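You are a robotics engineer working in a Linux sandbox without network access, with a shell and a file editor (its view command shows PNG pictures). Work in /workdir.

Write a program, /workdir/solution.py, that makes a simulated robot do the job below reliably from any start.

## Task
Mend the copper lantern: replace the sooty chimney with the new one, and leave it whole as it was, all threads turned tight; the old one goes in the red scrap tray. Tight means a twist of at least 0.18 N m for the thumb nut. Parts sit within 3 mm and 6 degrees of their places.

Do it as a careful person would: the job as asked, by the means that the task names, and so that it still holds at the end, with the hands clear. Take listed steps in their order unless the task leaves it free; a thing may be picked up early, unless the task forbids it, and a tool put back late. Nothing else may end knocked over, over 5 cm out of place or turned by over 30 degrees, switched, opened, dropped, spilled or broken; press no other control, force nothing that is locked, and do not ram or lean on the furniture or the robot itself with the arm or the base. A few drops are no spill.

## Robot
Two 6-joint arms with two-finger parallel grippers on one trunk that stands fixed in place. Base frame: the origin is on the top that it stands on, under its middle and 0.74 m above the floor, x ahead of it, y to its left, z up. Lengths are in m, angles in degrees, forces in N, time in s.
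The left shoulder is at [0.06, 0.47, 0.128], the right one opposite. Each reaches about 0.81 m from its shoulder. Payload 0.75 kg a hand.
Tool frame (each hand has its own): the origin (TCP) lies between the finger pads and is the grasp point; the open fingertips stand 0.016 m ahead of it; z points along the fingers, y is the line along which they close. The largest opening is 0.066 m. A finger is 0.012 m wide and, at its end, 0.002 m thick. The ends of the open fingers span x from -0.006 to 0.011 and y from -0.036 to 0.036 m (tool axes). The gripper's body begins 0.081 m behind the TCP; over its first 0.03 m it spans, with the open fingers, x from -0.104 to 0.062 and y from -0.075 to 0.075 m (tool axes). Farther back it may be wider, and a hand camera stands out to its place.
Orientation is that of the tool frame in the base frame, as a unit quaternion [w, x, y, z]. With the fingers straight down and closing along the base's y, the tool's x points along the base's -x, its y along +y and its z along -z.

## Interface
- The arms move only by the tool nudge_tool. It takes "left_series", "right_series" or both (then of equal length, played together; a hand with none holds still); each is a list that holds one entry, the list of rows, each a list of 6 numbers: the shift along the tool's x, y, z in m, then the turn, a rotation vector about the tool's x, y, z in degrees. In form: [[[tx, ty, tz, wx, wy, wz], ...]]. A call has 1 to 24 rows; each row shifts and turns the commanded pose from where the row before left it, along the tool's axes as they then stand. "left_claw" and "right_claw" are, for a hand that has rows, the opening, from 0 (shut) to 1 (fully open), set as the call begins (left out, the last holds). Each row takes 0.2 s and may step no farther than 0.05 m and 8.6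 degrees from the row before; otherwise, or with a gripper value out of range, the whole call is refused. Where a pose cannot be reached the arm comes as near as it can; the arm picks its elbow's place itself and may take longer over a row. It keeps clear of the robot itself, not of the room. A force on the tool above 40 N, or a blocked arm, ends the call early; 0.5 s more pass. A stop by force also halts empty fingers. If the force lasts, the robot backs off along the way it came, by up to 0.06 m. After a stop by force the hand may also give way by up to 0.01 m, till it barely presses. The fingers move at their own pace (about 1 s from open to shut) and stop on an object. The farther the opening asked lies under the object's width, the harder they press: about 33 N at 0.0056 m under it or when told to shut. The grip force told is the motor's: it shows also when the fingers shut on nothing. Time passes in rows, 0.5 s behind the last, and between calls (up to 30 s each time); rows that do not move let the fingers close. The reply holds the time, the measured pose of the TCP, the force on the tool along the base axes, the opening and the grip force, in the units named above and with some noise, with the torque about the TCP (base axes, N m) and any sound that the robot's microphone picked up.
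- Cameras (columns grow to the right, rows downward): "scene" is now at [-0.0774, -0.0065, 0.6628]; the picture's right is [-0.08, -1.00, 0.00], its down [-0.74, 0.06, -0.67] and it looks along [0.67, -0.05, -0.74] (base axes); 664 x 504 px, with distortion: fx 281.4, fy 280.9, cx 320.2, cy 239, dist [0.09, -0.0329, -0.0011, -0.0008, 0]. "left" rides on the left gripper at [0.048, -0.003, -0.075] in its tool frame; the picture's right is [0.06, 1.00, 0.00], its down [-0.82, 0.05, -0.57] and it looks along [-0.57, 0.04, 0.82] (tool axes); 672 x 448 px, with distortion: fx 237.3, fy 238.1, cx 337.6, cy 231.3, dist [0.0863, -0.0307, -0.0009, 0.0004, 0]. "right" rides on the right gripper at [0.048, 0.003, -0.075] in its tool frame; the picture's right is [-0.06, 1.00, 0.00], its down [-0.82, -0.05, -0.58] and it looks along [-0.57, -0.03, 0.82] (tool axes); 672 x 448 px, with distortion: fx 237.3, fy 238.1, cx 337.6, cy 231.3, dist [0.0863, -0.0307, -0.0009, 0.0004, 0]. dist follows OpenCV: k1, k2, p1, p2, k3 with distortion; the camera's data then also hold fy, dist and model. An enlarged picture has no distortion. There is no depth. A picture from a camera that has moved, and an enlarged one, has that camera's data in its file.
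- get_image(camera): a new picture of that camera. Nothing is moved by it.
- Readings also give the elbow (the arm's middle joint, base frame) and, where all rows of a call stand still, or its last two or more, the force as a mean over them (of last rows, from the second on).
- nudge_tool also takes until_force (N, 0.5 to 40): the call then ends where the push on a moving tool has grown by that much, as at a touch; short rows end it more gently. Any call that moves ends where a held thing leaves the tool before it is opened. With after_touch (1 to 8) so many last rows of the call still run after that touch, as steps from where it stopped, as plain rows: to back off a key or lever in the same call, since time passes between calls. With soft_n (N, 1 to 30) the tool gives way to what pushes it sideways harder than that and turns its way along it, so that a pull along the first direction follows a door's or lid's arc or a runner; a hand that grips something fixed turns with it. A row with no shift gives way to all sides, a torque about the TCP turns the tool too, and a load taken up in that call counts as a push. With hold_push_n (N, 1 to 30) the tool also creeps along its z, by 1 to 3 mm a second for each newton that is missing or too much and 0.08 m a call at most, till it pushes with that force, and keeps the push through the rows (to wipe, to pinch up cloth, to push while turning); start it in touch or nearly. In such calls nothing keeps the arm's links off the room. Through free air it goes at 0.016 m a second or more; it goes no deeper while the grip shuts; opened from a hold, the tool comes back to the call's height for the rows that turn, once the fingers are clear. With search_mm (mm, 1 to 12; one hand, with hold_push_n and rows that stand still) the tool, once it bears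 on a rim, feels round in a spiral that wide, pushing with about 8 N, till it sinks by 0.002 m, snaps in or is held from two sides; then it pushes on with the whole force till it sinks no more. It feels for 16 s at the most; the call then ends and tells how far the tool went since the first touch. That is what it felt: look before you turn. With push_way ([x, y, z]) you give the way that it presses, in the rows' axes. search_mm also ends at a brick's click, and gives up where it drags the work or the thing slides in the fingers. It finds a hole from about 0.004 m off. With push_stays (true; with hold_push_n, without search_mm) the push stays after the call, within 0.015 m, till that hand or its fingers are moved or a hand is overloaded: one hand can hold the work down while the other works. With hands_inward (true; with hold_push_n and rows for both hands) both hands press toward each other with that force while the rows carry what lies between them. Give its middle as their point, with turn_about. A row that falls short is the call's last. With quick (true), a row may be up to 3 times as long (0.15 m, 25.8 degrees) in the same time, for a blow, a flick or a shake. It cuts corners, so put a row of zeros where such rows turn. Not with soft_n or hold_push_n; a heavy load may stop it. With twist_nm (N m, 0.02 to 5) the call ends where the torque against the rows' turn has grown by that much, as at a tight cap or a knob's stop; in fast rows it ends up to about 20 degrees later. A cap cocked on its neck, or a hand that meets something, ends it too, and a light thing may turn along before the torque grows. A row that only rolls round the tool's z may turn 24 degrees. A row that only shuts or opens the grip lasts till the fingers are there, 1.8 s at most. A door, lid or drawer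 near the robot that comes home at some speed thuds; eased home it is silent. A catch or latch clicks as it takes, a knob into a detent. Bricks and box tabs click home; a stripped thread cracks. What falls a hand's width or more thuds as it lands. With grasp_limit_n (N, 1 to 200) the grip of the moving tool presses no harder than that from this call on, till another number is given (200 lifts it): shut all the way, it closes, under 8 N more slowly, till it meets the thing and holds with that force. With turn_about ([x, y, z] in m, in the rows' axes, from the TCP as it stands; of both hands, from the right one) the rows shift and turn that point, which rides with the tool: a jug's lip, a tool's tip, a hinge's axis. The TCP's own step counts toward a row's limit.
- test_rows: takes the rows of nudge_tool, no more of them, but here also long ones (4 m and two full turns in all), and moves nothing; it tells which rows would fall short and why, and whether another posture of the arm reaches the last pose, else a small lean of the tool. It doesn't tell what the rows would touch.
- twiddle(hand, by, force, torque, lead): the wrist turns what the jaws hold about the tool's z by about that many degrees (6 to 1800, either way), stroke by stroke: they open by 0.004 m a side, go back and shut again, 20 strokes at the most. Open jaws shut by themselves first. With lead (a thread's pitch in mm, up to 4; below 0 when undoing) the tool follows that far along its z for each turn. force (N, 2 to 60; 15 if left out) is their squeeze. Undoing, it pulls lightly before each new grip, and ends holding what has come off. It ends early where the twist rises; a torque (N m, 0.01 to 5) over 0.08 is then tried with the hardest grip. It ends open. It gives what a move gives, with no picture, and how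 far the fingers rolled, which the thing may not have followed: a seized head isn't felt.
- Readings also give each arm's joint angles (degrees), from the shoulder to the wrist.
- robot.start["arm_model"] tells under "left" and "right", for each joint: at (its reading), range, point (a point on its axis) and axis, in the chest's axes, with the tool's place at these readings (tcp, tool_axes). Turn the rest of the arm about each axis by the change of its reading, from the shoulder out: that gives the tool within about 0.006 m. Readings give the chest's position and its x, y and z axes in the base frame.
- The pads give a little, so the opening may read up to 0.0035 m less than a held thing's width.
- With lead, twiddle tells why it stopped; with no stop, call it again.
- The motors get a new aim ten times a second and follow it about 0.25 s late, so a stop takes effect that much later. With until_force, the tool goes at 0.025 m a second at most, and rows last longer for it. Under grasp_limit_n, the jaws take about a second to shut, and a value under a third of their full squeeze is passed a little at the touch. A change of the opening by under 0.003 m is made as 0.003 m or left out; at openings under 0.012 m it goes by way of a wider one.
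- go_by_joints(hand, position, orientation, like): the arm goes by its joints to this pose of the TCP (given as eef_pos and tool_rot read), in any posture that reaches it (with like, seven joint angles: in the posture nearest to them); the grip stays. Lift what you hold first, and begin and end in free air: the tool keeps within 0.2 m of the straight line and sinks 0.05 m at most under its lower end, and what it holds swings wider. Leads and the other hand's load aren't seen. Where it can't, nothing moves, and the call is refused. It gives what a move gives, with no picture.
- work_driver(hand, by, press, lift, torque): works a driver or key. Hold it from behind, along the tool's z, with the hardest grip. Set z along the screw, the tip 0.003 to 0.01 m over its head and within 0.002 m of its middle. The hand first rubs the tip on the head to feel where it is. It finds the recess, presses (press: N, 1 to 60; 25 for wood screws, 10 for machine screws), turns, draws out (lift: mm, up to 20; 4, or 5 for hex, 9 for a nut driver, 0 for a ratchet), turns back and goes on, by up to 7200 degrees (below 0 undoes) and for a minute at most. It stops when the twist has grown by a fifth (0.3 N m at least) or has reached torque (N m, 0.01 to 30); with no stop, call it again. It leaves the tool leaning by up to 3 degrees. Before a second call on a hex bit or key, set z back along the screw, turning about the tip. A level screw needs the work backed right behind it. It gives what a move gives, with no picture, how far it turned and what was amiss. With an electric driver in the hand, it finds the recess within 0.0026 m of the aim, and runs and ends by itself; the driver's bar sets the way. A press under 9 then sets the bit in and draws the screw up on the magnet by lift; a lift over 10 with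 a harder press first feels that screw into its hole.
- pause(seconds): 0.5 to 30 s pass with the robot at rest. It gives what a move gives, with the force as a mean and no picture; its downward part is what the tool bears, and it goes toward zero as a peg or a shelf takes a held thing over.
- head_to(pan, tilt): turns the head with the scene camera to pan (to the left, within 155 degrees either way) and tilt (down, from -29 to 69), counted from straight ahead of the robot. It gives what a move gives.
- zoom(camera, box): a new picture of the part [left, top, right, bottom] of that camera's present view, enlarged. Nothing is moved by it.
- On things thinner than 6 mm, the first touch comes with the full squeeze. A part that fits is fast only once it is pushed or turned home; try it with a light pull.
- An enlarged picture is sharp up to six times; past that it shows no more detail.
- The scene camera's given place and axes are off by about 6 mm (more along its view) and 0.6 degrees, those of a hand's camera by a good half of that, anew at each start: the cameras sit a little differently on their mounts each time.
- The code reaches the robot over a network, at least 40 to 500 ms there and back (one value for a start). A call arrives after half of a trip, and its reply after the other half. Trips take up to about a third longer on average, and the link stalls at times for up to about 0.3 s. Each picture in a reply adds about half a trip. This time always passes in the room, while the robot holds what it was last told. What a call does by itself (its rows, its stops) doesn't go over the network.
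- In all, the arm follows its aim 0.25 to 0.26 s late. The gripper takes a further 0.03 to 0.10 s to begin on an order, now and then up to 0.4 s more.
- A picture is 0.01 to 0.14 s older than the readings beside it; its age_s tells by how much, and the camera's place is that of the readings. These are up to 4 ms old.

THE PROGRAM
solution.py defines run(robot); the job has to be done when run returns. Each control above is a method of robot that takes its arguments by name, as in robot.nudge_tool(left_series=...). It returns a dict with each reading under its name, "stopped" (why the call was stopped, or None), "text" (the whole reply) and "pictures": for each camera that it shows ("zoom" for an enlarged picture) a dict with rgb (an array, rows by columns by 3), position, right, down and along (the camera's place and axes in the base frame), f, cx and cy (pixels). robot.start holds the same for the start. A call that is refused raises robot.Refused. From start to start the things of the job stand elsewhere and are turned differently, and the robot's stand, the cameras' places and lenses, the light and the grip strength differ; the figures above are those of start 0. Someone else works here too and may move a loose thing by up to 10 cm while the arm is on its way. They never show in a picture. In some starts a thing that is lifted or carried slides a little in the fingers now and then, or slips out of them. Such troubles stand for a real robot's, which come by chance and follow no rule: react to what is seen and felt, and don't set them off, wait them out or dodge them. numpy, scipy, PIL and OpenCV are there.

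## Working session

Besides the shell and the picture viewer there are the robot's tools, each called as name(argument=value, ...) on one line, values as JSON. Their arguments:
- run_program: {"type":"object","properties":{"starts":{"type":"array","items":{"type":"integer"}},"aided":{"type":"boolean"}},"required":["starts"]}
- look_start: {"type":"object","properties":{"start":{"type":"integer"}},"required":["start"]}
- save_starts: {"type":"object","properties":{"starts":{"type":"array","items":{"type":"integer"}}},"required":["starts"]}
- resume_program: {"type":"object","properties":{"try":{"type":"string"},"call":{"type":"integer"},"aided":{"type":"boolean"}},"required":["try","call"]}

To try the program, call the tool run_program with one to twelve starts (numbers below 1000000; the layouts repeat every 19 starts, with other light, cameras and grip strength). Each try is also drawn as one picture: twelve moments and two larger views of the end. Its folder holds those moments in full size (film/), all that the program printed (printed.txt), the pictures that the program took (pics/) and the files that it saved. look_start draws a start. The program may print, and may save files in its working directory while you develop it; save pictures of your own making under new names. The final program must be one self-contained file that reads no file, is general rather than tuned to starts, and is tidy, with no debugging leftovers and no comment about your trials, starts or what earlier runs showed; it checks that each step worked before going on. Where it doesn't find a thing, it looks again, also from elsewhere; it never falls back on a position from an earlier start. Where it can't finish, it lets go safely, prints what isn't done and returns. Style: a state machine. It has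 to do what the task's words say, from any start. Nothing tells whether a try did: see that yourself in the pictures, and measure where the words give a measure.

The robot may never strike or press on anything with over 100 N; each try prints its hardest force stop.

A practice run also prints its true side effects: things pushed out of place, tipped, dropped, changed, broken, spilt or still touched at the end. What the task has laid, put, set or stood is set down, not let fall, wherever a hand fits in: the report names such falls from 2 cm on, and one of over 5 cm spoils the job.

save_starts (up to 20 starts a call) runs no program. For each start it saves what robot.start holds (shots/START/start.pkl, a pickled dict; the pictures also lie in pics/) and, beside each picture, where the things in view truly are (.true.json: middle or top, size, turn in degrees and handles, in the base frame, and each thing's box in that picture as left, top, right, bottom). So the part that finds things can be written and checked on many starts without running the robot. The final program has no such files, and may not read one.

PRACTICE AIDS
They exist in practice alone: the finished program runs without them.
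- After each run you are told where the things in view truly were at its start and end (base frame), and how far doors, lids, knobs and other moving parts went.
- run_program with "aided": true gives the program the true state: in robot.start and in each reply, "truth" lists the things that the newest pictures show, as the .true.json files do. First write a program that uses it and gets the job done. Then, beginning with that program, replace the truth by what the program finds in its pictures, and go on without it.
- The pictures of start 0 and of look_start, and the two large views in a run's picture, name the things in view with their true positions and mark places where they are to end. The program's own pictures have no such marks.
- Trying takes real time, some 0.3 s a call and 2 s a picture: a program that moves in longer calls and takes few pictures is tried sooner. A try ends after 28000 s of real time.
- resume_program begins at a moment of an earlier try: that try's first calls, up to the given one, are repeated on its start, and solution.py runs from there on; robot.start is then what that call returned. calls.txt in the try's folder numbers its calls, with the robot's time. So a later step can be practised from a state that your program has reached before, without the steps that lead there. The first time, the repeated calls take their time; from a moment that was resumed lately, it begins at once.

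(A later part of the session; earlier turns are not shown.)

```bash
cd /workdir && cat src/f_hand.py
```

```text
from e_world import *
# ----------------------------------------------------------------------------
# A hand: it looks, finds its way, picks, places and turns nuts
# ----------------------------------------------------------------------------

PITCH, THREAD, LEDGE = 1 * MM, 6 * MM, 5 * MM
STROKE = 300 * DEG
SNUG, TIGHT, FULL_TWIST = 0.06, 0.19, 0.235
WRIST_STIFFNESS = 0.18 / DEG


class Hand(Arm):
    known = True

    def __init__(self, robot, name, world):
        super().__init__(robot, name)
        self.world, self.held, self.other = world, None, None
        self.camera = Camera(robot, name)
        self.given = self.mount = inv(self.read) @ self.camera.lens.pose
        self.free_twists = []

    @property
    def pose(self):
        return self.tool

    # Looking

    def fingers(self, tool, width, shapes=FINGERS):
        return [(shapes[side], tool @ pose([0, side * width / 2, 0])) for side in (-1, 1)]

    @property
    def lens(self):
        self.camera.lens.pose = self.tool @ self.mount
        return self.camera.lens

    def picture(self, points, margin):
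        view = self.camera.picture(points, margin, self.lens)
        self.given, view.pose = inv(self.read) @ view.pose, self.tool @ self.mount
        return view

    def calibrate(self):
        """Finds where the camera sits on the hand from the fingertips in its picture."""
        edges = self.fingers(self.tool, self.width, FINGER_EDGES)
        view = self.picture(np.vstack([apply(T, shape.points) for shape, T in edges]), 8 * MM)
        view.pose = self.tool @ self.given
        motion, share = view.fit(edges, [], self.tool, [4 * MM] * 3 + [0.3 * DEG] * 3, search=10 * MM)
        if share < SEEN:
            raise Trouble("the hand's camera does not show the fingertips")
        self.mount = inv(self.tool) @ inv(motion) @ view.pose

    def look(self, part, search=4 * MM):
        """Measures a standing part, the lantern if it stands in that, and what the hand holds."""
        world = self.world
        base = part.base or part
        group = world.group(base)
        view = self.picture(np.vstack([p.points for p in group + [self.held] if p]), search + 4 * MM)
        if self.held:
            self.fit_held(view)
        if world.cowl in group:
            group = [p for p in group if p.shape is not CHIMNEY]
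        rods_hidden = self.held is world.yoke and part is world.foot
        share = self.fit_group(view, group, search, may_turn=not rods_hidden)
        if share > SEEN and not rods_hidden:
            share = self.fit_group(view, [p for p in group if p is base or not (p.play or p is part)], 2 * MM)
        if part is not base and share > SEEN:
            T, share = self.fit_part(view, part, part.pose, [2 * MM] * 3 + [0.5 * DEG, (0.5 if part.round else 3) * DEG, 3 * DEG], 6 * MM)
            part.put(inv(base.pose) @ T, base)
        if share < SEEN:
            part.doubted = True
            raise Trouble(f"the {part.name} is not where it was")
        if self.seated(part):
            part.put(part.nearest_seat(), base)
            base.put(shifted(base.pose, (T - part.pose)[:3, 3] * FLAT))

    def fit_group(self, view, group, search, may_turn=True):
        """Fits parts as one body, trying several turns. Gives the share of their edges that were found."""
        others = self.world.shapes(without=group) + self.fingers(self.tool, self.width)
        tilt_by = (0.7 * DEG + search * 1.5) * (1 if group[0] is self.world.foot else 0.3)
        spread = [search, search, 1.5 * MM + search / 6, tilt_by, tilt_by, (1 * DEG + search * 4) * may_turn]
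        if group[0] is self.world.tray:
            spread[2:5] = 0, 0, 0
        frame = pose(np.mean([apply(p.pose, p.shape.middle) for p in group], 0))
        turns = (-3, 0, 3) if may_turn and search > 6 * MM and not group[0].round else (0,)
        fits = []
        for turn in (0, 10, 20) if group[0].shape is NUT else turns:
            guess = frame @ upright([0, 0, 0], turn * DEG) @ inv(frame)
            motion, share = view.fit([(p.shape, guess @ p.pose) for p in group], others, frame, spread, search)
            fits.append((motion @ guess, share))
        motion, share = max(fits, key=lambda fit: fit[1])
        if share > SEEN:
            self.adopt(group[0], motion)
            view.pose = self.tool @ self.mount
        return share

    def adopt(self, part, motion):
        """As the part stands level at a known height, the rest of its fitted motion is the hand's error."""
        seen = inv(self.tool) @ motion @ part.pose
        self.correct(seen[:3, 3], gap(motion @ part.pose, levelled(part.pose, motion))[2:5])
        part.put(levelled(part.pose, self.tool @ seen @ inv(part.pose)))

    def fit_part(self, view, part, frame, spread, search):
        """Fits one part alone, a nut from several turns and the yoke from several tilts. Gives its pose and share."""
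        others = self.world.shapes(without=[part]) + self.fingers(self.tool, self.width)
        fits = []
        for turn in (0, -10, 10) if part.shape in (NUT, YOKE) else (0,):
            guess = part.pose @ pose(axes=rot(turn * DEG * np.eye(3)[2 if part.round else 1]))
            motion, share = view.fit([(part.shape, guess)], others, frame, spread, search)
            fits.append((motion @ guess, share - 0.03 * (turn != 0)))
        return max(fits, key=lambda fit: fit[1])

    def fit_held(self, view):
        part = self.held
        spread = [2 * MM, 0.5 * MM, 2 * MM, 1 * DEG, 3 * DEG, (5 if part.shape is NUT else 1) * DEG]
        T, share = self.fit_part(view, part, self.tool @ PINCH, spread, 6 * MM)
        if share > SEEN:
            part.put(inv(self.tool) @ T, self)

    # Finding its way

    def outward(self, place):
        return bearing(place[:3, 3] - self.chain.shoulder)

    def body(self, joints, width):
        tool, points, axes = self.chain.links(joints)
        along = unit(points[4] - points[2])
        forearm = pose(points[2], np.array([np.cross(axes[4], along), axes[4], along]).T)
        return [(PALM, tool), (FOREARM, forearm)] + self.fingers(tool, width)

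    def obstacles(self, part):
        """All that is in the way of the hand while it handles that part."""
        things = self.world.shapes(self.world.group(part) if part else ())
        robot = [(MAST, np.eye(4)), (ARM_BASE, pose(self.chain.shoulder * FLAT))]
        return things + robot + self.other.body(self.other.joints, self.other.width)

    def room(self, joints, obstacles, width):
        body = self.body(joints, width)
        if self.held:
            body.append((self.held.shape, body[0][1] @ self.held.local))
        return clearance(body, obstacles)

    def travel(self, target, opening=None):
        """Goes to a pose by a way that keeps clear of everything known."""
        self.move_on()
        start, end, obstacles = self.joints, self.joints_for(target, near=False), self.obstacles(self.held)
        width = max(self.width, opening or 0)
        levers = np.array([0.5, 0.5, 0.35, 0.2, 0.2, 0.08])
        rooms = [self.room(joints, obstacles, width) for joints in (start, end)]
        if rooms[1] < 2 * MM:
            raise Trouble("there is no room for the hand")

        def clear(a, b, wanted):
            length, gone = norm(levers * (b - a)), 0.0
            while gone < length:
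                joints = a + (b - a) * gone / length
                needed = min([wanted] + [room - 1.5 * MM + 6 * wanted * norm(levers * (joints - tip))
                                         for room, tip in zip(rooms, (start, end))])
                room = self.room(joints, obstacles, width)
                if room < needed:
                    return False
                gone += max(room - needed, 6 * MM)
            return True

        def stops(tool, joints):
            """The posture itself and others above and beside it."""
            out = unit((tool[:3, 3] - self.chain.shoulder) * FLAT)
            side = np.cross(UP, out)
            found = [joints]
            for up in (0.01, 0.04, 0.08, 0.13, 0.19, 0.25):
                for back, left in ((0, 0), (0.05, 0), (0.13, 0), (0.02, 0.06), (0.02, -0.06), (0.04, 0.13), (0.04, -0.13)):
                    place = tool[:3, 3] + up * UP - back * out + left * side
                    tries = (self.chain.inverse(pose(place, rot(-side * lean * DEG) @ tool[:3, :3])) for lean in (0, 12, 25))
                    found += [joints for joints in tries if joints is not None][:1]
            return found

        for wanted in (25 * MM, 14 * MM, 7 * MM):
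            route = [end] if clear(start, end, wanted) else None
            if route is None:
                firsts = [joints for joints in stops(self.tool, start) if clear(start, joints, wanted)]
                lasts = [joints for joints in stops(target, end) if clear(end, joints, wanted)]
                routes = sorted(([a, b, end] for a in firsts for b in lasts),
                                key=lambda r: sum(norm(levers * (q - p)) for p, q in zip([start] + r, r)))
                route = next((r for r in routes[::max(1, len(routes) // 80)] if clear(r[0], r[1], wanted)), None)
            if route:
                for last, joints in zip([start] + route, route):
                    if joints is not last:
                        self.sweep(joints, opening=opening)
                return
        raise Trouble("there is no clear way")

    def stance(self, part, place, lean, lift):
        """The cost and the yaw of the best way to grip, with that lean, a part that is at place.

        The camera faces outward if it can, but toward the lantern to put a nut on, so that it sees the rod.
        """
        obstacles = self.obstacles(part)
        options = []
        for yaw in np.arange(0, 360, 10 if part.round and tilt(place) < 0.5 else 180) * DEG:
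            tool = place @ part.grasp(yaw, lean)
            tools = [shifted(tool, 6 * MM * UP), shifted(tool, (lift + 14 * MM) * UP), self.hover(part, tool)]
            spare = min(self.chain.spare_reach(T) for T in tools)
            turn = abs(wrap(bearing(np.cross(tool[:3, 1], UP)) - self.outward(place)))
            if (12 if self.held else 18) * MM < spare < 0.35 and turn < 155 * DEG:
                if part.shape is NUT and self.held and lift:
                    turn = abs(wrap(bearing(-tool[:3, 0]) - bearing((self.world.foot.pose - place)[:3, 3]))) + 0.3 * turn
                options.append((0.2 * turn + 0.04 / spare, yaw, tools))
        best = (np.inf, 0.0)
        for cost, yaw, tools in sorted(options, key=lambda option: option[0]):
            if cost > best[0]:
                break
            room = FAR
            for joints in (self.chain.inverse(T) for T in tools):
                if room > 4 * MM:
                    room = 0 if joints is None else min(room, clearance(self.body(joints, part.opening), obstacles))
            if room > 4 * MM:
                best = min(best, (cost + max(0.0, 0.03 / room - 1.5), yaw))
        return best

    def hover(self, part, tool, above=15 * MM):
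        """The pose behind a grasp in which the fingertips stand that far above the part."""
        return tool @ pose([0, 0, -max(min(part.shape.top - part.grip, 1.7 * part.width), 8 * MM) - 2 * MM - above])

    # Picking and placing

    def creep(self, target, step=2.5 * MM, firm=3.5 * MM, led=False):
        """Inches up or down the vertical through the target, or as the rods lead. False if something bears."""
        way = np.sign(target[2, 3] - self.tool[2, 3])
        ahead = 0.0
        for _ in range(60):
            before, height = self.joints, self.tool[2, 3]
            left = way * (target[2, 3] - height)
            if left < 0.8 * MM:
                return True
            asked = ahead + min(step if ahead == 0 else step / 2, left)
            self.inch(pose([*(self.tool if led else target)[:2, 3], height + way * asked], target))
            ahead = asked - way * (self.tool[2, 3] - height)
            if ahead > firm or (way < 0 and ahead > 1.5 * MM and self.force[2] > 9):
                break
            if ahead < 0.5 * asked:
                self.learn(before)
                ahead = 0.0
        return False

    def wiggle(self, reach=3 * MM):
        """Rocks the wrist so that the fingertips sweep to and fro, in one level direction after another, and twist."""
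        rates = self.chain.jacobian(self.joints, PINCH[:3, 3])[[0, 1, 5], 3:]
        moves = [reach * (np.sin(k * np.pi / 4) * rot(UP * (k // 8) * 75 * DEG)[:, 0] + 7 * np.sin(k * np.pi * 5 / 24) * UP)
                 for k in range(1, 49)]
        self.send([self.aim + np.r_[0, 0, 0, np.linalg.solve(rates, move)] for move in moves])

    def shut(self, part, squeeze):
        self.relax(4, opening=0, grasp_limit_n=squeeze)
        if not self.feels(part):
            raise Trouble(f"the fingers missed the {part.name}")

    def feels(self, part):
        return abs(self.width + 0.5 * MM - part.width) < 3 * MM

    def above_seat(self, part, side=1):
        """How far the highest side of a part (with side -1, its lowest) is above its seat."""
        miss = inv(self.world.foot.pose @ part.seat) @ part.pose
        return miss[2, 3] + side * (np.sin(tilt(miss)) * part.width / 2 if part.round else abs(miss[2, 0]) * ROD_X * MM)

    def seated(self, part):
        """Whether a part is in its place in the lantern, a nut anywhere on its thread."""
        limit = {YOKE: LEDGE / 2, NUT: THREAD + 3.3 * MM}.get(part.shape, 3.3 * MM)
        return part.base is self.world.foot and norm(gap(part.seat, part.local)[:2]) < 5 * MM and self.above_seat(part) < limit

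    def seize(self, part, grasp):
        """Closes in on a part by sight and grips it; grasp() is the pose for that."""
        self.travel(self.hover(part, grasp()), part.opening)
        self.look(part, 20 * MM)
        self.settle(self.hover(part, grasp(), 3 * MM), 1.2 * MM, 2 * MM, 4)
        self.look(part)
        self.settle(grasp() @ pose([0, 0, -2 * MM]), 1.5 * MM, 3 * MM, 2)
        self.settle(grasp(), 0.8 * MM, 1 * MM, 3)
        self.shut(part, part.squeeze)

    def at_rod(self, place):
        """The pose for gripping the nearer rod of a lantern at place, low down so that a pull does not tip it."""
        off = wrap(self.outward(place) - bearing(place[:3, 0]), np.pi)
        rod = upright(place[:3, 3], self.outward(place) - off) @ pose([-ROD_X * MM, 0, 0])
        return rod @ self.world.foot.grasp(np.clip(off, -35 * DEG, 35 * DEG), 75 * DEG)

    def pull(self, goal):
        """Draws the lantern, which is too heavy to lift, over the board to goal."""
        foot = self.world.foot
        step = inv(foot.pose) @ goal
        self.seize(foot, lambda: self.at_rod(foot.pose))
        self.slide(step)
        self.release(foot)

    def push(self, goal):
        """Pushes the lantern over the board to goal, with both open fingertips against its foot."""
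        foot = self.world.foot
        way = gap(np.eye(4), inv(foot.pose) @ goal)
        step = upright(way[:3], np.clip(way[5], -10 * DEG, 10 * DEG))
        touch = upright([0, 0, 0], bearing(step[:3, 3])) @ pose([-58 * MM, 0, 26 * MM], fingers_down(0, 58 * DEG)) @ inv(PINCH)
        back = -unit(step[:3, 3])
        self.travel(foot.pose @ shifted(touch, 30 * MM * back + 15 * MM * UP), WIDEST)
        self.look(foot, 25 * MM)
        self.settle(foot.pose @ shifted(touch, 6 * MM * back), 2 * MM, 2 * MM, 4)
        self.glide(foot.pose @ touch)
        self.slide(step)
        self.glide(shifted(self.tool, 30 * MM * foot.pose[:3, :3] @ back + 15 * MM * UP))

    def slide(self, step):
        """Takes the lantern along by step, a motion in its own frame. What the load does to the joints is not kept."""
        foot = self.world.foot
        sag, play = self.sag.copy(), self.play.copy()
        start, target = self.tool, foot.pose @ step @ inv(foot.pose) @ self.tool
        for share in (0.1, 0.2, 0.35, 0.55, 0.8, 1, 1):
            if norm(gap(self.tool, target)[:2]) > 5 * MM:
                self.glide(between(start, target, share), 5 * MM)
        self.sag, self.play = sag, play
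        foot.put(levelled(foot.pose, self.tool @ inv(start)))
        self.relax()

    def pick(self, part, yaw, lean):
        spins = part.round and tilt(part.pose) < 0.5
        first = bearing(part.pose[:3, 1])
        self.seize(part, lambda: part.pose @ part.grasp(yaw + (first - bearing(part.pose[:3, 1])) * spins, lean))
        in_lantern = part.base is self.world.foot
        part.put(inv(self.tool) @ part.pose, self)
        self.held = part
        if in_lantern:
            self.draw_off()
        else:
            self.settle(shifted(self.tool, 10 * MM * UP), 3 * MM, 2.5 * MM, 4)

    def draw_off(self):
        """Lifts the held part clear of the lantern; if it is stuck, lets go of it where it was."""
        part, foot = self.held, self.world.foot
        start, local, height = self.tool, inv(foot.pose) @ part.pose, self.above_seat(part, -1)
        free = shifted(start, (max(part.entry - height, 0) + 3 * MM) * UP)
        if not self.creep(free, 3.5 * MM, 7 * MM, led=part.shape is YOKE) and part.shape is YOKE:
            self.wiggle()
            self.creep(free, 3.5 * MM, 7 * MM, led=True)
        self.look(foot, 6 * MM)
        if self.above_seat(part, 0) < min(height + part.entry, 2 * part.entry - 4 * MM) / 2 + 1 * MM:
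            self.creep(start, led=True)
            self.let_go(local, foot)
            raise Trouble(f"the {part.name} does not come off")
        self.settle(shifted(start, (max(part.lift - height, 0) + 10 * MM) * UP), 3 * MM, 2.5 * MM, 4)

    def place(self, goal, yaw, base=None):
        """Sets the held part down at goal, a pose on base, with the hand turned by yaw in the goal's frame."""
        part, foot = self.held, self.world.foot

        def tool(height):
            grasp = inv(part.local)
            spin = yaw - bearing(np.cross(grasp[:3, 1], UP))
            spin -= 0 if part.round else wrap(spin, np.pi)
            return shifted((base.pose if base else np.eye(4)) @ goal @ upright([0, 0, 0], spin) @ grasp, height * UP)

        if base is foot:
            (self.thread if part.shape is YOKE else self.insert)(tool)
            self.let_go(upright((inv(foot.pose) @ part.pose)[:3, 3] * FLAT + goal[2, 3] * UP + THREAD * (part.shape is NUT) * UP), foot)
            return
        self.travel(tool((part.lift if base else 0) + 14 * MM))
        if base and self.lens.shows(base.points).mean() > 0.75:
            self.look(base, 25 * MM)
        else:
            self.fit_held(self.picture(part.points, 10 * MM))
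        if base:
            self.settle(tool(part.lift + 8 * MM), 4 * MM, 7 * MM, 2)
            self.glide(tool(12 * MM))
        if self.creep(tool(-14 * MM)) or self.tool[2, 3] > tool(12 * MM)[2, 3]:
            raise Trouble(f"the {part.name} does not touch down where it should")
        floor = (base.pose @ goal if base else goal)[2, 3]
        self.let_go(upright([*part.pose[:2, 3], floor], bearing(part.pose[:3, 0])), None)

    def insert(self, tool):
        """Lowers the held part into its seat, feeling around if it meets the rim; tool(height) is the pose for that."""
        part, foot = self.held, self.world.foot
        rest = THREAD * (part.shape is NUT)
        self.travel(tool(part.lift + 14 * MM))
        self.look(foot, 15 * MM)
        if part.lift > part.entry:
            self.settle(tool(part.lift + 5 * MM), 1.2 * MM, 3 * MM, 4)
            self.settle(tool(part.entry + 10 * MM), 2 * MM, 4 * MM, 2)
        for misses in range(14):
            radius = np.sqrt(max(misses - 0.5, 0)) * 1.2 * MM
            aside = foot.pose[:3, :3] @ (rot(UP * 2.4 * misses)[:, 0] * [radius, 0.55 * radius, 0])
            self.enter(lambda height: shifted(tool(height), aside))
            self.creep(shifted(tool(rest - 4 * MM), aside))
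            self.look(foot)
            if self.above_seat(part) < rest + 0.45 * (part.entry - rest):
                return
            self.creep(shifted(self.tool, 3 * MM * UP), 3.5 * MM, 7 * MM)
        raise Trouble(f"the {part.name} does not go into its place")

    def enter(self, tool):
        """Lines the held part up by sight just above the rim of its seat, and lowers it a little past that."""
        entry = self.held.entry
        self.settle(tool(entry + 4 * MM), 0.8 * MM, 1.5 * MM, 4)
        self.look(self.world.foot)
        self.settle(tool(entry + 2.5 * MM), 0.35 * MM, 1 * MM, 5)
        self.creep(tool(entry - 2 * MM), 1.5 * MM)

    def thread(self, tool):
        """Wiggles the held yoke onto the rods and past the ledge where their threads end.

        As it hides the rods, it is first held crosswise to see how they stand to the cowl, which then stands in for them.
        """
        yoke, foot = self.held, self.world.foot
        above = tool(yoke.lift + 14 * MM)
        self.travel(above @ upright([0, 0, 0], np.copysign(90 * DEG, -self.joints_for(above, near=False)[5])))
        self.look(self.world.cowl, 15 * MM)
        self.sweep(self.joints_for(tool(yoke.lift + 12 * MM)))
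        self.look(foot, 10 * MM)
        self.enter(tool)
        for reach in (3 * MM, 5 * MM):
            self.wiggle(reach)
            self.lower(tool(yoke.entry - 5 * MM))
            self.look(foot)
            if self.above_seat(yoke) < yoke.entry - 1.5 * MM:
                break
        else:
            self.draw_off()
            raise Trouble("the yoke does not go onto the rods")
        for height in (LEDGE - 3 * MM, -2 * MM):
            self.lower(tool(height))
            self.wiggle()

    def lower(self, target):
        if target[2, 3] < self.tool[2, 3]:
            self.creep(target, led=True)

    def shake_down(self, yoke):
        """Grips the yoke toward its higher end and wiggles that past the ledge."""
        foot = self.world.foot
        spot = pose(apply(yoke.local, [np.clip(yoke.local[2, 0] / (3 * DEG), -1, 1) * 28 * MM, 0, 0]))
        yaw = np.pi * (abs(wrap(bearing(foot.pose[:3, 0]) - self.outward(foot.pose))) > 90 * DEG)
        self.seize(yoke, lambda: foot.pose @ spot @ yoke.grasp(yaw, 0))
        self.lower(shifted(self.tool, -3 * MM * UP))
        self.wiggle()
        self.relax()
        self.release(yoke)

    def let_go(self, local, base):
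        """Notes where the held part now stands and releases it."""
        part, self.held = self.held, None
        part.put(local, base)
        self.relax()
        self.release(part)

    def release(self, part):
        self.relax(opening=part.opening)
        self.glide(self.hover(part, self.tool))

    def back_off(self):
        """Gets clear after a mishap, keeping hold of a part that is still between the fingers."""
        self.jump(self.joints - USUAL_SAG)
        if self.held and not self.feels(self.held):
            self.held.put(None)
            self.held = None
        if not self.held:
            self.relax(opening=max(self.width + 10 * MM * (self.squeeze > 3), 30 * MM))
        rise = min(0.25 - self.tool[2, 3], 40 * MM + (self.held.lift if self.held else 0))
        for way in (UP if self.held else -self.tool[:3, 2], unit(UP - unit(self.tool[:3, 3] - self.chain.shoulder))):
            target = shifted(self.tool, rise * way)
            if rise > 0 and self.chain.inverse(target) is not None:
                self.glide(target, 8 * MM)
                break

    def unload(self, spot):
        """Lowers the held part onto a free spot, however it sits in the fingers, and lets go."""
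        tool = pose(spot[:3, 3], fingers_down(self.outward(spot))) @ inv(PINCH)
        depth = spot[2, 3] - apply(tool @ self.held.local, self.held.shape.points)[:, 2].min()
        self.travel(shifted(tool, (depth + 20 * MM) * UP))
        self.creep(tool)
        self.let_go(None, None)

    # Turning nuts

    def at_nut(self, nut, turn=0.0, firm=False):
        """The pose for gripping a nut on its rod: on the wrist's axis for long strokes, mid-pad for firm ones."""
        tool = pose(nut.pose[:3, 3] + nut.grip * UP, fingers_down(self.outward(nut.pose) + turn)) @ inv(PINCH)
        return tool if firm else tool @ pose([PINCH[0, 3], 0, -1 * MM])

    def visit(self, nut):
        self.travel(self.hover(nut, self.at_nut(nut)), nut.opening)
        self.look(nut, 15 * MM)
        self.settle(self.hover(nut, self.at_nut(nut), 0), 1.5 * MM, 2 * MM, 3)
        self.look(nut)

    def grip_nut(self, nut, turn, squeeze, firm=False):
        """Rolls the open fingers round the nut to that turn, centres them on it by sight and shuts them."""
        self.roll(self.joints_for(self.at_nut(nut, turn))[5] - self.joints[5])
        T, share = self.fit_part(self.picture(nut.points, 12 * MM), nut, nut.pose, [3 * MM, 3 * MM, 0, 0, 0, 5 * DEG], 7 * MM)
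        if share < SEEN:
            raise Trouble("the thumb nut is not between the fingers")
        foot = self.world.foot
        foot.put(shifted(foot.pose, (T - nut.pose)[:3, 3] * FLAT))
        self.settle(self.at_nut(nut, turn, firm), 0.8 * MM, 1.2 * MM, 4)
        self.shut(nut, squeeze)

    def turn_nut(self, nut, angle, firm=False):
        """Turns the gripped nut clockwise by angle. Gives the twist against that, with the wrist's friction."""
        if firm:
            start, count = self.chain.forward(self.aim) @ PINCH, int(np.ceil(abs(angle) / (7 * DEG)))
            self.send([self.chain.inverse(start @ upright([0, 0, 0], angle * (k + 1) / count) @ inv(PINCH)) for k in range(count)])
        else:
            self.roll(angle)
        height = min(self.above_seat(nut) - PITCH * angle / (2 * np.pi), THREAD)
        nut.put(nut.seat @ upright(height * UP, bearing(nut.local[:3, 0]) - angle), nut.base)
        return np.sign(angle) * (self.torque[2] + WRIST_STIFFNESS * (self.aim[5] - self.joints[5])) / 2

    def unscrew(self, nut):
        """Turns a nut up to the end of its thread."""
        self.visit(nut)
        height = self.above_seat(nut)
        if height < 2 * MM:
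            height = 0.0
            self.grip_nut(nut, -30 * DEG, 60, firm=True)
            self.turn_nut(nut, -60 * DEG, firm=True)
            self.relax(opening=nut.opening)
        for _ in range(max(2, int(np.ceil((THREAD + 0.6 * PITCH - height) / PITCH * 2 * np.pi / STROKE)))):
            self.grip_nut(nut, -STROKE / 2, 12)
            self.turn_nut(nut, -STROKE)
            self.relax(opening=nut.opening)
        self.leave(nut)

    def run_down(self, nut):
        """Turns a nut down with a light grip. It stops short of the yoke, which would rock under a single nut."""
        self.visit(nut)
        height = self.above_seat(nut)
        way = THREAD if height > THREAD - 1.3 * MM else height - 0.8 * MM
        for _ in range(round(way / PITCH * 2 * np.pi / STROKE)):
            self.grip_nut(nut, STROKE / 2, 12)
            self.inch(shifted(self.tool, -0.7 * MM * UP))
            self.turn_nut(nut, STROKE / 2 - 6 * DEG)
            self.free_twists.append(self.turn_nut(nut, 6 * DEG))
            self.turn_nut(nut, STROKE / 2)
            self.relax(opening=nut.opening)
        self.leave(nut)
        if self.above_seat(nut) > THREAD - 1.3 * MM:
            raise Trouble("a thumb nut does not take on its thread")

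    def tighten(self, nut):
        """Turns a nut on with a firm grip until it takes the full twist or slips in the fingers. Gives the twist reached."""
        self.visit(nut)
        for _ in range(24):
            self.grip_nut(nut, 30 * DEG, 60, firm=True)
            twists, turned, done = [SNUG], 0, False
            while turned < 60 and not done:
                step = 8 if max(twists[-2:]) < SNUG else 3
                twists.append(self.turn_nut(nut, step * DEG, firm=True) - np.median(self.free_twists))
                turned += step
                slips = max(twists) > 0.8 * TIGHT and twists[-1] < 0.6 * max(twists)
                done = slips or np.mean(twists[-2:]) > FULL_TWIST
            self.relax()
            self.relax(opening=nut.opening)
            if done:
                break
        self.leave(nut)
        return max(twists)

    def leave(self, nut):
        self.glide(self.hover(nut, self.tool))
        self.roll(self.joints_for(self.at_nut(nut))[5] - self.joints[5])
        self.look(nut, 8 * MM)
```

```bash
cd /workdir && cat src/g_job.py; cat full.py; cat dev/h.py
```

```text
from f_hand import *
# ----------------------------------------------------------------------------
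# The job
# ----------------------------------------------------------------------------

MOST_STEPS, MOST_TRIES = 160, 5


class State(Enum):
    PREPARE = auto()
    SURVEY = auto()
    UNLOAD = auto()
    DECIDE = auto()
    DRAW_NEAR = auto()
    TAKE_OFF = auto()
    SET_ASIDE = auto()
    SCRAP = auto()
    PUT_ON = auto()
    SEAT_YOKE = auto()
    RUN_DOWN = auto()
    TIGHTEN = auto()
    PUT_BACK = auto()
    CHECK = auto()
    RECOVER = auto()
    GIVE_UP = auto()
    END = auto()


class Job:
    """The state machine. Each state is a method that gives the next state; most go back to DECIDE."""

    def __init__(self, robot):
        self.robot, self.world = robot, World()
        self.head = Camera(robot, "scene")
        self.hand, other = (Hand(robot, name, self.world) for name in ("right", "left"))
        self.hand.other, other.other = other, self.hand
        self.ready, self.yoke_gauged = False, True
        self.home = None
        self.tightened, self.awkward = [], []
        self.troubles = Counter()

    def run(self, state=State.PREPARE):
        steps = 0
        while state is not State.END:
            steps += 1
            try:
                state = getattr(self, state.name.lower())() if steps < MOST_STEPS else self.give_up()
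            except (Trouble, self.robot.Refused) as trouble:
                print(f"{state.name}: {trouble}")
                self.troubles[str(trouble)] += 1
                hopeless = self.troubles[str(trouble)] >= MOST_TRIES or sum(self.troubles.values()) >= 5 * MOST_TRIES
                state = State.GIVE_UP if hopeless else State.RECOVER

    # States

    def prepare(self):
        """Takes both arms out of the head's view, finds the board and readies the arm that is nearer to it."""
        hands = self.hand, self.hand.other
        for hand in hands:
            self.park(hand)
        boards = (find_board(self.turn_head(pan)) for pan in (0, -35, 35))
        self.world.board = next((board for board in boards if board is not None), None)
        if self.world.board is None:
            raise Trouble("the work board is not in sight")
        self.hand = min(hands, key=lambda hand: norm(hand.chain.shoulder - self.world.board[:3, 3]))
        self.hand.jump(self.hand.joints)
        self.hand.calibrate()
        self.ready = True
        return State.SURVEY

    def survey(self):
        """Finds all loose things anew: with the head, and what that misses with the hand's camera from several sides."""
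        world, hand, foot = self.world, self.hand, self.world.foot
        self.park(hand)
        sought = [part for part in world.parts if (part.base is None or part.doubted) and part is not hand.held]
        strays = [part for part in sought if part.entry and (not part.known or part.base is foot)]
        for part in sought:
            part.put(None)
        search = Search(world, self.head)
        seen = [part for part in sought if search.find(part)]
        if foot.known and not hand.held:
            self.inspect(seen)
            for part in strays:
                self.seek_in_lantern(part)
        for x in (0.0, 0.17, -0.17):
            if not all(part.known for part in sought):
                self.overlook(apply(world.board, [x, 0, 0]), 0.33, 0.13)
                search = Search(world, hand, hand.fingers(hand.tool, hand.width))
                for part in sought:
                    if not part.known:
                        search.find(part)
        for part in sought:
            if not part.known and part is not world.old:
                raise Trouble(f"the {part.name} is nowhere to be seen")
        return State.UNLOAD if hand.held else State.DECIDE

    def unload(self):
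        self.set_aside()
        return State.SURVEY

    def decide(self):
        world, held = self.world, self.hand.held
        self.glance()
        part, in_the_way = self.next_part()
        slack = self.next_slack()
        if held and (in_the_way or held not in (part, world.old)):
            return State.SET_ASIDE
        if held:
            return State.PUT_ON if held is part else State.SCRAP
        if world.yoke.base is world.foot and not self.yoke_gauged:
            return State.SEAT_YOKE
        if (part or slack) and not self.handy(world.foot.pose, 32 * MM):
            return State.DRAW_NEAR
        if in_the_way:
            return State.TAKE_OFF
        if world.old.base is world.foot or (world.old.known and not world.scrapped and part is not world.new):
            return State.SCRAP
        if self.next_high():
            return State.RUN_DOWN
        if part:
            return State.PUT_ON
        if slack:
            return State.TIGHTEN
        return State.PUT_BACK if self.away() else State.CHECK

    def draw_near(self):
        """Slides the lantern to a nearby free place within good reach, out of the way to the farthest thing."""
        world, hand = self.world, self.hand
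        start, obstacles = world.foot.pose, hand.obstacles(world.foot)
        far = unit(max(((p.pose[:3, 3] - hand.chain.shoulder) * FLAT for p in (world.new, world.tray)), key=norm))

        def turn(shift):
            """How far the lantern may swing round as it trails the rod by which it is pulled."""
            return abs(wrap(bearing(shift) - bearing(start[:3, 0]), np.pi)) * (1 - np.exp(-norm(shift) / (ROD_X * MM)))

        def cost(shift):
            off_line = abs(np.cross(far, start[:3, 3] + shift - hand.chain.shoulder)[2])
            return norm(shift) + 0.3 * turn(shift) ** 2 + 2 * max(0.0, 25 * MM - off_line)

        def room(place):
            joints = hand.chain.inverse(hand.at_rod(place) @ pose([0, 0, -15 * MM]))
            if joints is None:
                return 0.0
            return clearance(hand.body(joints, world.foot.opening) + [(FOOT, shifted(place, 20 * MM * UP))], obstacles)

        def free(shift):
            return (turn(shift) < 24 * DEG and self.handy(shifted(start, shift), 46 * MM) and world.inset(start[:3, 3] + shift) > 85 * MM
                    and all(room(shifted(start, share * shift)) > (4 + 9 * share) * MM for share in (1, 0.75, 0.5, 0.25)))

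        shift = next(filter(free, sorted(grid(0.3, 0.3, 5 * MM), key=cost)), None)
        if shift is None:
            raise Trouble("the lantern cannot be brought within reach")
        if self.home is None:
            self.home = start
        hand.pull(shifted(start, shift))
        return State.SURVEY

    def take_off(self):
        part = self.next_part()[1][-1]
        if part.shape is NUT:
            self.tightened.clear()
            self.hand.unscrew(part)
        return self.set_aside(part)

    def set_aside(self, part=None):
        part = part or self.hand.held
        if not self.move(part, self.spots(part)):
            self.empty_hand()
            raise Trouble(f"there is no good way to set the {part.name} aside")
        return State.DECIDE

    def scrap(self):
        return self.deliver(self.world.old, self.tray_spots(), self.world.tray)

    def put_on(self):
        part = self.next_part()[0]
        if part is self.world.yoke:
            self.yoke_gauged = False
        return self.deliver(part, [part.seat], self.world.foot)

    def seat_yoke(self):
        """Makes sure that the yoke lies on the cowl, and does not hang on the ledge of a rod."""
        hand, yoke = self.hand, self.world.yoke
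        self.gauge_yoke()
        for _ in range(4):
            if not hand.seated(yoke) and hand.above_seat(yoke) < 2 * LEDGE:
                hand.shake_down(yoke)
                self.gauge_yoke()
        self.yoke_gauged = True
        return State.DECIDE

    def run_down(self):
        self.hand.run_down(self.next_high())
        return State.DECIDE

    def tighten(self):
        nut = self.next_slack()
        if self.hand.tighten(nut) < TIGHT:
            raise Trouble("a thumb nut does not come tight")
        self.tightened.append(nut)
        return State.DECIDE

    def put_back(self):
        self.hand.push(self.home)
        return State.SURVEY

    def check(self):
        """Looks the finished work over."""
        self.survey()
        if not self.world.old.known:
            raise Trouble("the sooty chimney is nowhere to be seen")
        if self.undone():
            return State.DECIDE
        self.park(self.hand)
        print("The lantern is mended.")
        return State.END

    def recover(self):
        """Gets clear and looks around; a part that is still held is then set down and taken anew."""
        self.hand.back_off()
        return State.SURVEY if self.ready else State.PREPARE

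    def give_up(self):
        hand = self.hand
        for step in (hand.back_off, lambda: hand.held and self.set_aside(), self.empty_hand, lambda: self.park(hand)):
            try:
                step()
            except (Trouble, self.robot.Refused) as trouble:
                print(f"GIVE_UP: {trouble}")
        print("Not done: " + ("; ".join(self.undone()) or "the last check") + ".")
        return State.END

    # How far the work is

    def next_part(self):
        """The lowest part that is not in its place, and the parts that have to come off the lantern for it."""
        world = self.world
        stack = [world.new, world.globe, world.cowl, world.yoke]
        for k, part in enumerate(stack + world.nuts):
            if not self.hand.seated(part):
                over = (stack + world.nuts)[k:] if part in stack else [part]
                return part, [p for p in over if p.base is world.foot]
        return None, []

    def next_high(self):
        """A nut that sits on its rod and has yet to be run down."""
        high = [nut for nut in self.world.nuts if self.hand.seated(nut) and self.hand.above_seat(nut) > 2.2 * MM]
        return high[0] if high and not self.tightened else None

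    def next_slack(self):
        """The nut to tighten next: the higher one, the other, and the first once more, as the yoke settles."""
        slack = [nut for nut in self.world.nuts if nut not in self.tightened[-1:]]
        return max(slack, key=lambda nut: self.hand.seated(nut) and nut.local[2, 3]) if len(self.tightened) < 3 else None

    def away(self):
        foot = self.world.foot
        return self.home is not None and not (foot.known and norm(gap(foot.pose, self.home)[:2]) < 25 * MM)

    def undone(self):
        world = self.world
        left = [f"the {p.name} is not in its place" for p in [world.new] + world.parts[4:] if not self.hand.seated(p)]
        left += ["the thumb nuts are not tightened"] * (self.next_slack() is not None)
        left += ["the sooty chimney is not in the tray"] * (not world.scrapped)
        return left + ["the lantern is not back where it stood"] * self.away()

    # Looking around

    def park(self, hand):
        hand.travel(pose(hand.chain.shoulder * FLAT + [0.22, 0, 0.36], fingers_down(0)))

    def turn_head(self, pan):
        self.robot.head_to(pan=pan, tilt=55)
        self.head.lens = View(self.robot.get_image(camera="scene")["pictures"]["scene"])
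        return self.head.lens

    def overlook(self, place, height, short=0.0):
        """Takes the hand to that height over a place, or that far short of it."""
        hand = self.hand
        way = (place - hand.chain.shoulder) * FLAT
        reach = np.clip(norm(way) - short, 0.15, np.sqrt(0.565 ** 2 - (height + 0.08) ** 2))
        hand.travel(pose(place + height * UP + unit(way) * reach - way, fingers_down(bearing(way))))

    def inspect(self, seen):
        """Looks at the lantern from above, and corrects the head's camera and the places it saw by what that shows."""
        hand, foot = self.hand, self.world.foot
        before = foot.pose
        self.overlook(before[:3, 3], 0.235)
        hand.look(foot, 30 * MM)
        hand.look(foot)
        error = (foot.pose - before)[:3, 3]
        self.head.error = self.head.error + error
        self.world.board = shifted(self.world.board, error)
        for part in seen:
            if part is not foot:
                part.put(shifted(part.pose, error))

    def seek_in_lantern(self, part):
        """Notes a part as being in the lantern if the hand's camera shows it at or on the rim of its seat."""
        hand, foot = self.hand, self.world.foot
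        if any(np.allclose(other.seat, part.seat) and other.shape is part.shape for other in self.world.group(foot)):
            return
        elsewhere = part.local
        view = hand.picture(apply(foot.pose @ part.seat, part.shape.points), 20 * MM)
        fits = []
        for height in (0, part.entry / 2, part.entry):
            part.put(shifted(part.seat, height * UP), foot)
            fits.append(hand.fit_part(view, part, part.pose, [2 * MM] * 3 + [1 * DEG, 1 * DEG, 3 * DEG], 4 * MM))
        T, share = max(fits, key=lambda fit: fit[1])
        if share > 0.72:
            part.put(inv(foot.pose) @ T, foot)
        else:
            part.put(elsewhere)

    def gauge_yoke(self):
        """Measures with the head, which sees them from the side, how high and how level the yoke sits on the rods."""
        world, foot, yoke = self.world, self.world.foot, self.world.yoke
        self.park(self.hand)
        view = self.head.picture(foot.points, 15 * MM)
        motion, share = view.fit([(FOOT, foot.pose), (COWL, world.cowl.pose)], world.shapes(without=[foot, world.cowl]),
                                 yoke.pose, [8 * MM] * 3 + [1 * DEG, 1 * DEG, 2 * DEG], 12 * MM)
        lantern, fits = motion @ foot.pose, []
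        for height, slope in ((0, 0), (5, 0), (16, 0), (0, 5), (0, -5), (10, 7), (10, -7)):
            guess = lantern @ yoke.seat @ pose(height * MM * UP, rot([0, slope * DEG, 0]))
            shift, found = view.fit([(YOKE, guess)], [(FOOT, lantern)], guess,
                                    [0.5 * MM, 0.3 * MM, 3 * MM, 1 * DEG, 3 * DEG, 0.3 * DEG], 3 * MM, 1)
            fits.append((found, inv(lantern) @ shift @ guess))
        found, local = max(fits, key=lambda fit: fit[0])
        if min(share, found) < SEEN:
            yoke.doubted = share > SEEN
            raise Trouble("the yoke is not to be seen on the rods")
        yoke.put(local, foot)
        if self.hand.seated(yoke):
            yoke.put(yoke.seat, foot)

    def glance(self):
        """Checks with the head that the loose things which it can see stand where they were."""
        hand = self.hand
        search = Search(self.world, self.head, hand.body(hand.joints, hand.width))
        for part in self.world.parts:
            if part.base is None and part.known and search.misses(part):
                search.find(part)

    # Moving parts

    def handy(self, place, spare):
        """Whether the hand reaches both nuts from straight above, with that much to spare, of a lantern at place."""
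        return all(self.hand.chain.spare_reach(place @ nut.seat @ nut.grasp(0, 0)) > spare for nut in self.world.nuts)

    def spots(self, part):
        """Free places on the board within easy reach, the best first."""
        world = self.world
        taken = np.vstack([apply(T, shape.points) for shape, T in self.hand.obstacles(part)])
        taken = cKDTree(taken[taken[:, 2] < 0.2, :2])
        places = apply(world.board, grid(*BOARD_SIZE - 2 * (part.shape.radius * (not part.round) * 0.7 + 40 * MM), 15 * MM))
        room = taken.query(places[:, :2])[0] - np.linalg.norm(part.shape.points[:, :2], axis=1).max()
        reach = np.linalg.norm((places - self.hand.chain.shoulder) * FLAT, axis=1)
        off_lantern = np.linalg.norm((places - world.foot.pose[:3, 3]) * FLAT, axis=1) if world.foot.known else np.inf
        off_mast = np.linalg.norm(places * FLAT, axis=1)
        cost = (abs(reach - 0.37) + 6 * np.maximum(0.06 - room, 0) + 4 * np.maximum(reach - 0.48, 0)
                + 3 * np.maximum(0.17 - off_lantern, 0) + 3 * np.maximum(0.2 - off_mast, 0))
        chosen = []
        for k in np.argsort(cost):
            if room[k] > 20 * MM and all(norm(places[k] - other) > 35 * MM for other in chosen + self.awkward):
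                chosen.append(places[k])
        return [upright(place, self.hand.outward(pose(place))) for place in chosen[:12]]

    def tray_spots(self):
        """Places on the tray's floor, those that the board supports and that are nearest first."""
        tray = self.world.tray.pose

        def cost(place):
            place = apply(tray, place)
            return norm(place - self.hand.chain.shoulder) + 3 * max(0.0, 20 * MM - self.world.inset(place))

        return [pose(place + TRAY_FLOOR * UP) for place in sorted(grid(46 * MM, 20 * MM, 22 * MM), key=cost)[:4]]

    def move(self, part, goals, base=None):
        """Picks a part up, or sets it down if it is held, for one of these poses on base, the earlier the better.

        Gives False if no grip suits both ends of its way.
        """
        hand, world = self.hand, self.world
        leans = np.radians(range(0, 11 if world.foot in (base, part.base) else 76, 5))
        if hand.held:
            leans = [lean for lean in [np.arctan2(-part.local[0, 2], -part.local[2, 2])] if abs(lean) < leans[-1] + 8 * DEG]
        least, plan = np.inf, None
        for lean in leans:
            cost = 3 * lean + (lean > 2 * DEG)
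            if cost < least:
                here, yaw = (0.0, None) if hand.held else hand.stance(part, part.pose, lean, part.lift if part.base else 0)
                for rank, goal in enumerate(goals):
                    if cost + here + 0.3 * rank < least:
                        there, turn = hand.stance(part, base.pose @ goal if base else goal, lean, part.lift if base else 0)
                        if cost + here + 0.3 * rank + there < least:
                            least, plan = cost + here + 0.3 * rank + there, (yaw, lean, goal, turn)
        if plan:
            yaw, lean, goal, turn = plan
            if hand.held:
                hand.place(goal, turn, base)
                hand.look(part, 10 * MM)
            else:
                hand.pick(part, yaw, lean)
        return plan is not None

    def empty_hand(self):
        if self.hand.held:
            for spot in self.spots(self.hand.held)[:1]:
                self.hand.unload(spot)

    def deliver(self, part, goals, base):
        """Takes a part on toward a pose on base, by way of the board if one grip won't do."""
        if self.move(part, goals, base):
            return State.DECIDE
        if part.base is None:
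            self.awkward.append(part.pose[:3, 3])
        return self.set_aside(part)


def run(robot):
    Job(robot).run()
import sys; sys.path[:0]=['/workdir/dev']
from h import *
def run(robot):
    robot,J=resume(robot)
    try: J.run(State.DECIDE if J.ready else State.PREPARE)
    except Exception: flush('end'); print(traceback.format_exc()[-1500:])
"""Dev harness: traces hands, saves overlays, checkpoints."""
import sys,pickle,time,traceback; sys.path[:0]=['/workdir/src','/workdir/dev']
from g_job import *
import c_vision
from rec import Rec
from PIL import Image
np.set_printoptions(suppress=True,linewidth=200,precision=1)
LIMIT=float(open('/workdir/dev/limit').read())
S=dict(k=0,fits=[],views=None,robot=None)
def f6(g): return np.r_[g[:3]/MM,g[3:]/DEG].round(1)
def wrapm(cls,name,after=None,before=None):
    f=getattr(cls,name)
    def g(self,*a,**k):
        if before: before(self,*a,**k)
        r=None
        try: r=f(self,*a,**k); return r
        finally:
            if after: after(self,r,*a,**k)
    setattr(cls,name,g)
def sent(A,r,aims,opening=None,**o):
    assert A.reply['time']<S.setdefault('t0',A.reply['time'])+LIMIT,'time limit'
    R=A.reply; who=[f.name for f in traceback.extract_stack() if f.name not in('g','sent','follow','inch')][-2:]
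    ex=[l for l in R['text'].split('\n') if not l.startswith(('left_','right_','time','chest','head','right joints','left joints'))]
    print(f"  #{S['robot'].n} {R['time']} {A.name[0]} {'/'.join(who)} {len(aims)}",(A.tool[:3,3]/MM).round(1),'lag',((A.joints-A.aim)/DEG).round(1),'F',A.force,'Tz',A.torque[2],'w',round(A.width/MM,1),*ex)
def fitted(v,r,things,others,frame,spread,search=0,*a,**k):
    if r is not None: S['fits'].append((v,v.pose.copy(),things,others,frame,spread,search,r))
def flush(tag):
    F=S['fits']; S['fits']=[]
    if not F: return
    v=F[-1][0]; im=v.rgb.copy(); keep=v.pose; best={}
    for f in F:
        key=tuple(id(t[0]) for t in f[2])
        if f[0] is v and (key not in best or f[-1][1]>best[key][-1][1]): best[key]=f
    rec=[]
    for (_,P,things,others,frame,spread,search,(M,sh)),col in zip(best.values(),[(0,255,0),(0,255,255),(255,0,255)]*3):
        v.pose=P; p,_=v.edge_points([(s,M@T) for s,T in things],others,spacing=5)
        for u in np.round(v.project(p)).astype(int): im[u[1],u[0]]=col
        tag+=f' {sh:.2f}'; print('      fit',S['k'],len(p),round(sh,2),f6(gap(frame,M@frame)))
        nm=lambda L:[(NAMES.get(id(s)),T) for s,T in L]
        rec.append(dict(pose=P,things=nm(things),others=nm(others),frame=frame,spread=spread,search=search,M=M,share=sh))
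    v.pose=keep
    cv2.putText(im,f"{S['k']} {tag}",(3,14),0,0.5,(255,255,0),1)
    Image.fromarray(im).save(f"o{S['k']:03d}.jpg",quality=92,subsampling=0)
    pickle.dump(dict(k=S['k'],tag=tag,call=S['robot'].n,png=cv2.imencode('.png',v.rgb)[1],f=v.f,centre=v.centre,fits=rec),S['views']); S['views'].flush()
    S['k']+=1
def looked(A,r,part,*a,**k):
    flush(part.name); t=getattr(S['robot'],'last',{}).get('truth')
    if t:
        p=A.held or part; L=[x for x in (t['things'] if isinstance(t,dict) else t) if 'centre' in x]; c=apply(p.pose,p.shape.middle)
        M=sorted([x for x in L if p.name in x['name'] and 'leaf' not in x['name']],key=lambda x:norm(c-x['centre']))[:1]+[x for x in L if x['name']=='lantern foot' and p is not A.world.foot]
        print('      true',*[f"{(np.array(x['centre'])/MM).round().astype(int)} t{x.get('tilt')}" for x in M])
    print('    look',part.name,(part.pose[:3,3]/MM).round(1),round(bearing(part.pose[:3,0])/DEG,1),'dq',(A.chain.offsets[1:]/DEG).round(1),
      *(['held',(A.held.local[:3,3]/MM).round(1),(A.held.local[:2,2]/DEG).round(1),'to seat',f6(gap(A.held.seat,inv(A.world.foot.pose)@A.held.pose))[:3]] if A.held else []),*(['local',f6(gap(part.seat,part.local))[:3],round(tilt(part.local)/DEG,1)] if part.base is A.world.foot else []))
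import b_shapes
NAMES={id(v):k for k,v in vars(b_shapes).items() if isinstance(v,Shape)}
for k in(-1,1): NAMES[id(FINGERS[k])]=f'FINGERS[{k}]'; NAMES[id(FINGER_EDGES[k])]=f'FINGER_EDGES[{k}]'
wrapm(Arm,'send',sent); wrapm(View,'fit',fitted); wrapm(Hand,'look',looked)
wrapm(Hand,'calibrate',lambda A,r:(flush('calib'),print('calib',f6(gap(A.given,A.mount)))))
def t0(*a,**k): S['t']=time.process_time()
wrapm(Hand,'travel',lambda A,r,*a,**k:print('    travel',round(time.process_time()-S['t'],1),'s'),t0)
wrapm(Hand,'pick',None,lambda A,p,y,l:print('PICK',p.name,(p.pose[:3,3]/MM).round(),'yaw',round(wrap(bearing((p.pose@p.grasp(y,0))[:3,0])+np.pi-A.outward(p.pose))/DEG),'lean',round(l/DEG)))
wrapm(Hand,'place',None,lambda A,g,y,b=None:print('PLACE',A.held.name,(g[:3,3]/MM).round(),b and b.name,'yaw',round(wrap(bearing(((b.pose@g) if b else g)[:3,0])+y-A.outward((b.pose@g) if b else g))/DEG)))
for n in('pull','push'): wrapm(Hand,n,None,lambda A,g:print('SLIDE',(A.world.foot.pose[:3,3]/MM).round(),'to',(g[:3,3]/MM).round()))
for n in('unscrew','run_down','tighten'):
    if hasattr(Hand,n): wrapm(Hand,n,None,lambda A,p,*a,n=n:print(n.upper(),round(p.seat[0,3]/MM)))
wrapm(Search,'find',lambda s,r,p:(flush('find '+p.name),print('FIND',p.name,r,(p.pose[:3,3]/MM).round() if r else '',round(tilt(p.pose)/DEG) if r else '')))
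wrapm(Camera,'picture',None,lambda *a:flush('-'))
class P(pickle.Pickler):
    def persistent_id(s,o):
        if o is S['robot']: return 'robot'
        if isinstance(o,Shape): return NAMES[id(o)]
class U(pickle.Unpickler):
    def persistent_load(s,n): return S['robot'] if n=='robot' else eval(n)
View.__getstate__=lambda v:{k:x for k,x in vars(v).items() if k not in('rgb','tones')}
def keep(obj):
    n=S['robot'].n; P(open(f'{n}.st','wb')).dump(obj); print('KEEP',n)
def begin(robot,state=None):
    S['robot']=robot=Rec(robot); sys.stdout=open('dbg.txt','w',buffering=1); S['views']=open('views.pkl','wb'); S['k']=0; S.pop('t0',0); S['rec']=0
    if not state: return robot,None
    robot.n=int(state.split('/')[1])
    return robot,U(open(f'/workdir/runs/{state}.st','rb')).load()
def from_truth(W,robot):
    T={t['name']:t for t in (robot.start['truth']['things'] if isinstance(robot.start['truth'],dict) else robot.start['truth'])}
    for p,n in ((W.foot,'brass yoke'),(W.new,'new chimney'),(W.tray,'scrap')): p.put(upright([*T[n].get('centre',T[n].get('top'))[:2],.01],T[n]['yaw']*DEG))
def snap(R,part,tag='snap'):
    g=R.world.group(part)
    v=R.picture(np.vstack([apply(p.pose,p.shape.points) for p in g]),10*MM)
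    v.fit([(p.shape,p.pose) for p in g],R.world.shapes(g)+R.fingers(R.tool,R.width),pose(apply(part.pose,part.shape.middle)),[6*MM]*3+[1*DEG]*3,10*MM); flush(tag+' '+part.name)

def entered(J):
    flush('-')
    if S['robot'] is not None and S.get('views'): keep(J)
wrapm(Job,'decide',lambda J,r:print('=====',r and r.name,J.hand.reply['time'],'cpu',round(time.process_time())),entered)
for n in('survey','recover','give_up'): wrapm(Job,n,None,lambda J,n=n:print('=====',n,J.hand.reply['time']))
def counted(J):
    S['rec']=S.get('rec',0)+1; assert S['rec']<8,'too many troubles'
wrapm(Job,'recover',None,counted)
wrapm(Job,'gauge_yoke',lambda J,r:(flush('gauge'),print('GAUGE',f6(gap(J.world.yoke.seat,J.world.yoke.local)),[(x['centre'][2],x['tilt']) for x in (lambda t:t['things'] if isinstance(t,dict) else t or [])(S['robot'].last.get('truth')) if 'yoke' in x['name']])))
wrapm(Hand,'shake_down',None,lambda *a:print('SHAKE'))
wrapm(Search,'misses',lambda s,r,p:r and print('MISSES',p.name))
wrapm(Hand,'turn_nut',lambda A,r,n,a,firm=False:r is not None and print('    twist',round(a/DEG),round(r,3),'h',round(A.above_seat(n)/MM,2)))
def resume(robot):
    import glob
    t=robot.start['time']
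    if t<1: robot,_=begin(robot); return robot,Job(robot)
    C=[]
    for f in sorted(glob.glob('/workdir/runs/*/*.st'),reverse=True):
        try: r=U(open(f,'rb')).load().hand.reply
        except Exception: continue
        C.append((max(abs(r['time']-t)-8,0)+300*norm(np.subtract(r['right_eef_pos'],robot.start['right_eef_pos'])),f[14:-3]))
    m,name=min(C,key=lambda c:round(c[0],2)); print('resumed',name,round(m,2))
    robot,J=begin(robot,name)
    for p,q in zip(J.world.parts,World().parts): vars(p).update({k:v for k,v in vars(q).items() if k not in('base','local','doubted')})
    for k,v in dict(ready=True,regrip=False,drags={},tightened=[],troubles=Counter()).items(): vars(J).setdefault(k,v)
    vars(J.hand).setdefault('free_twists',[])
    return robot,J
```

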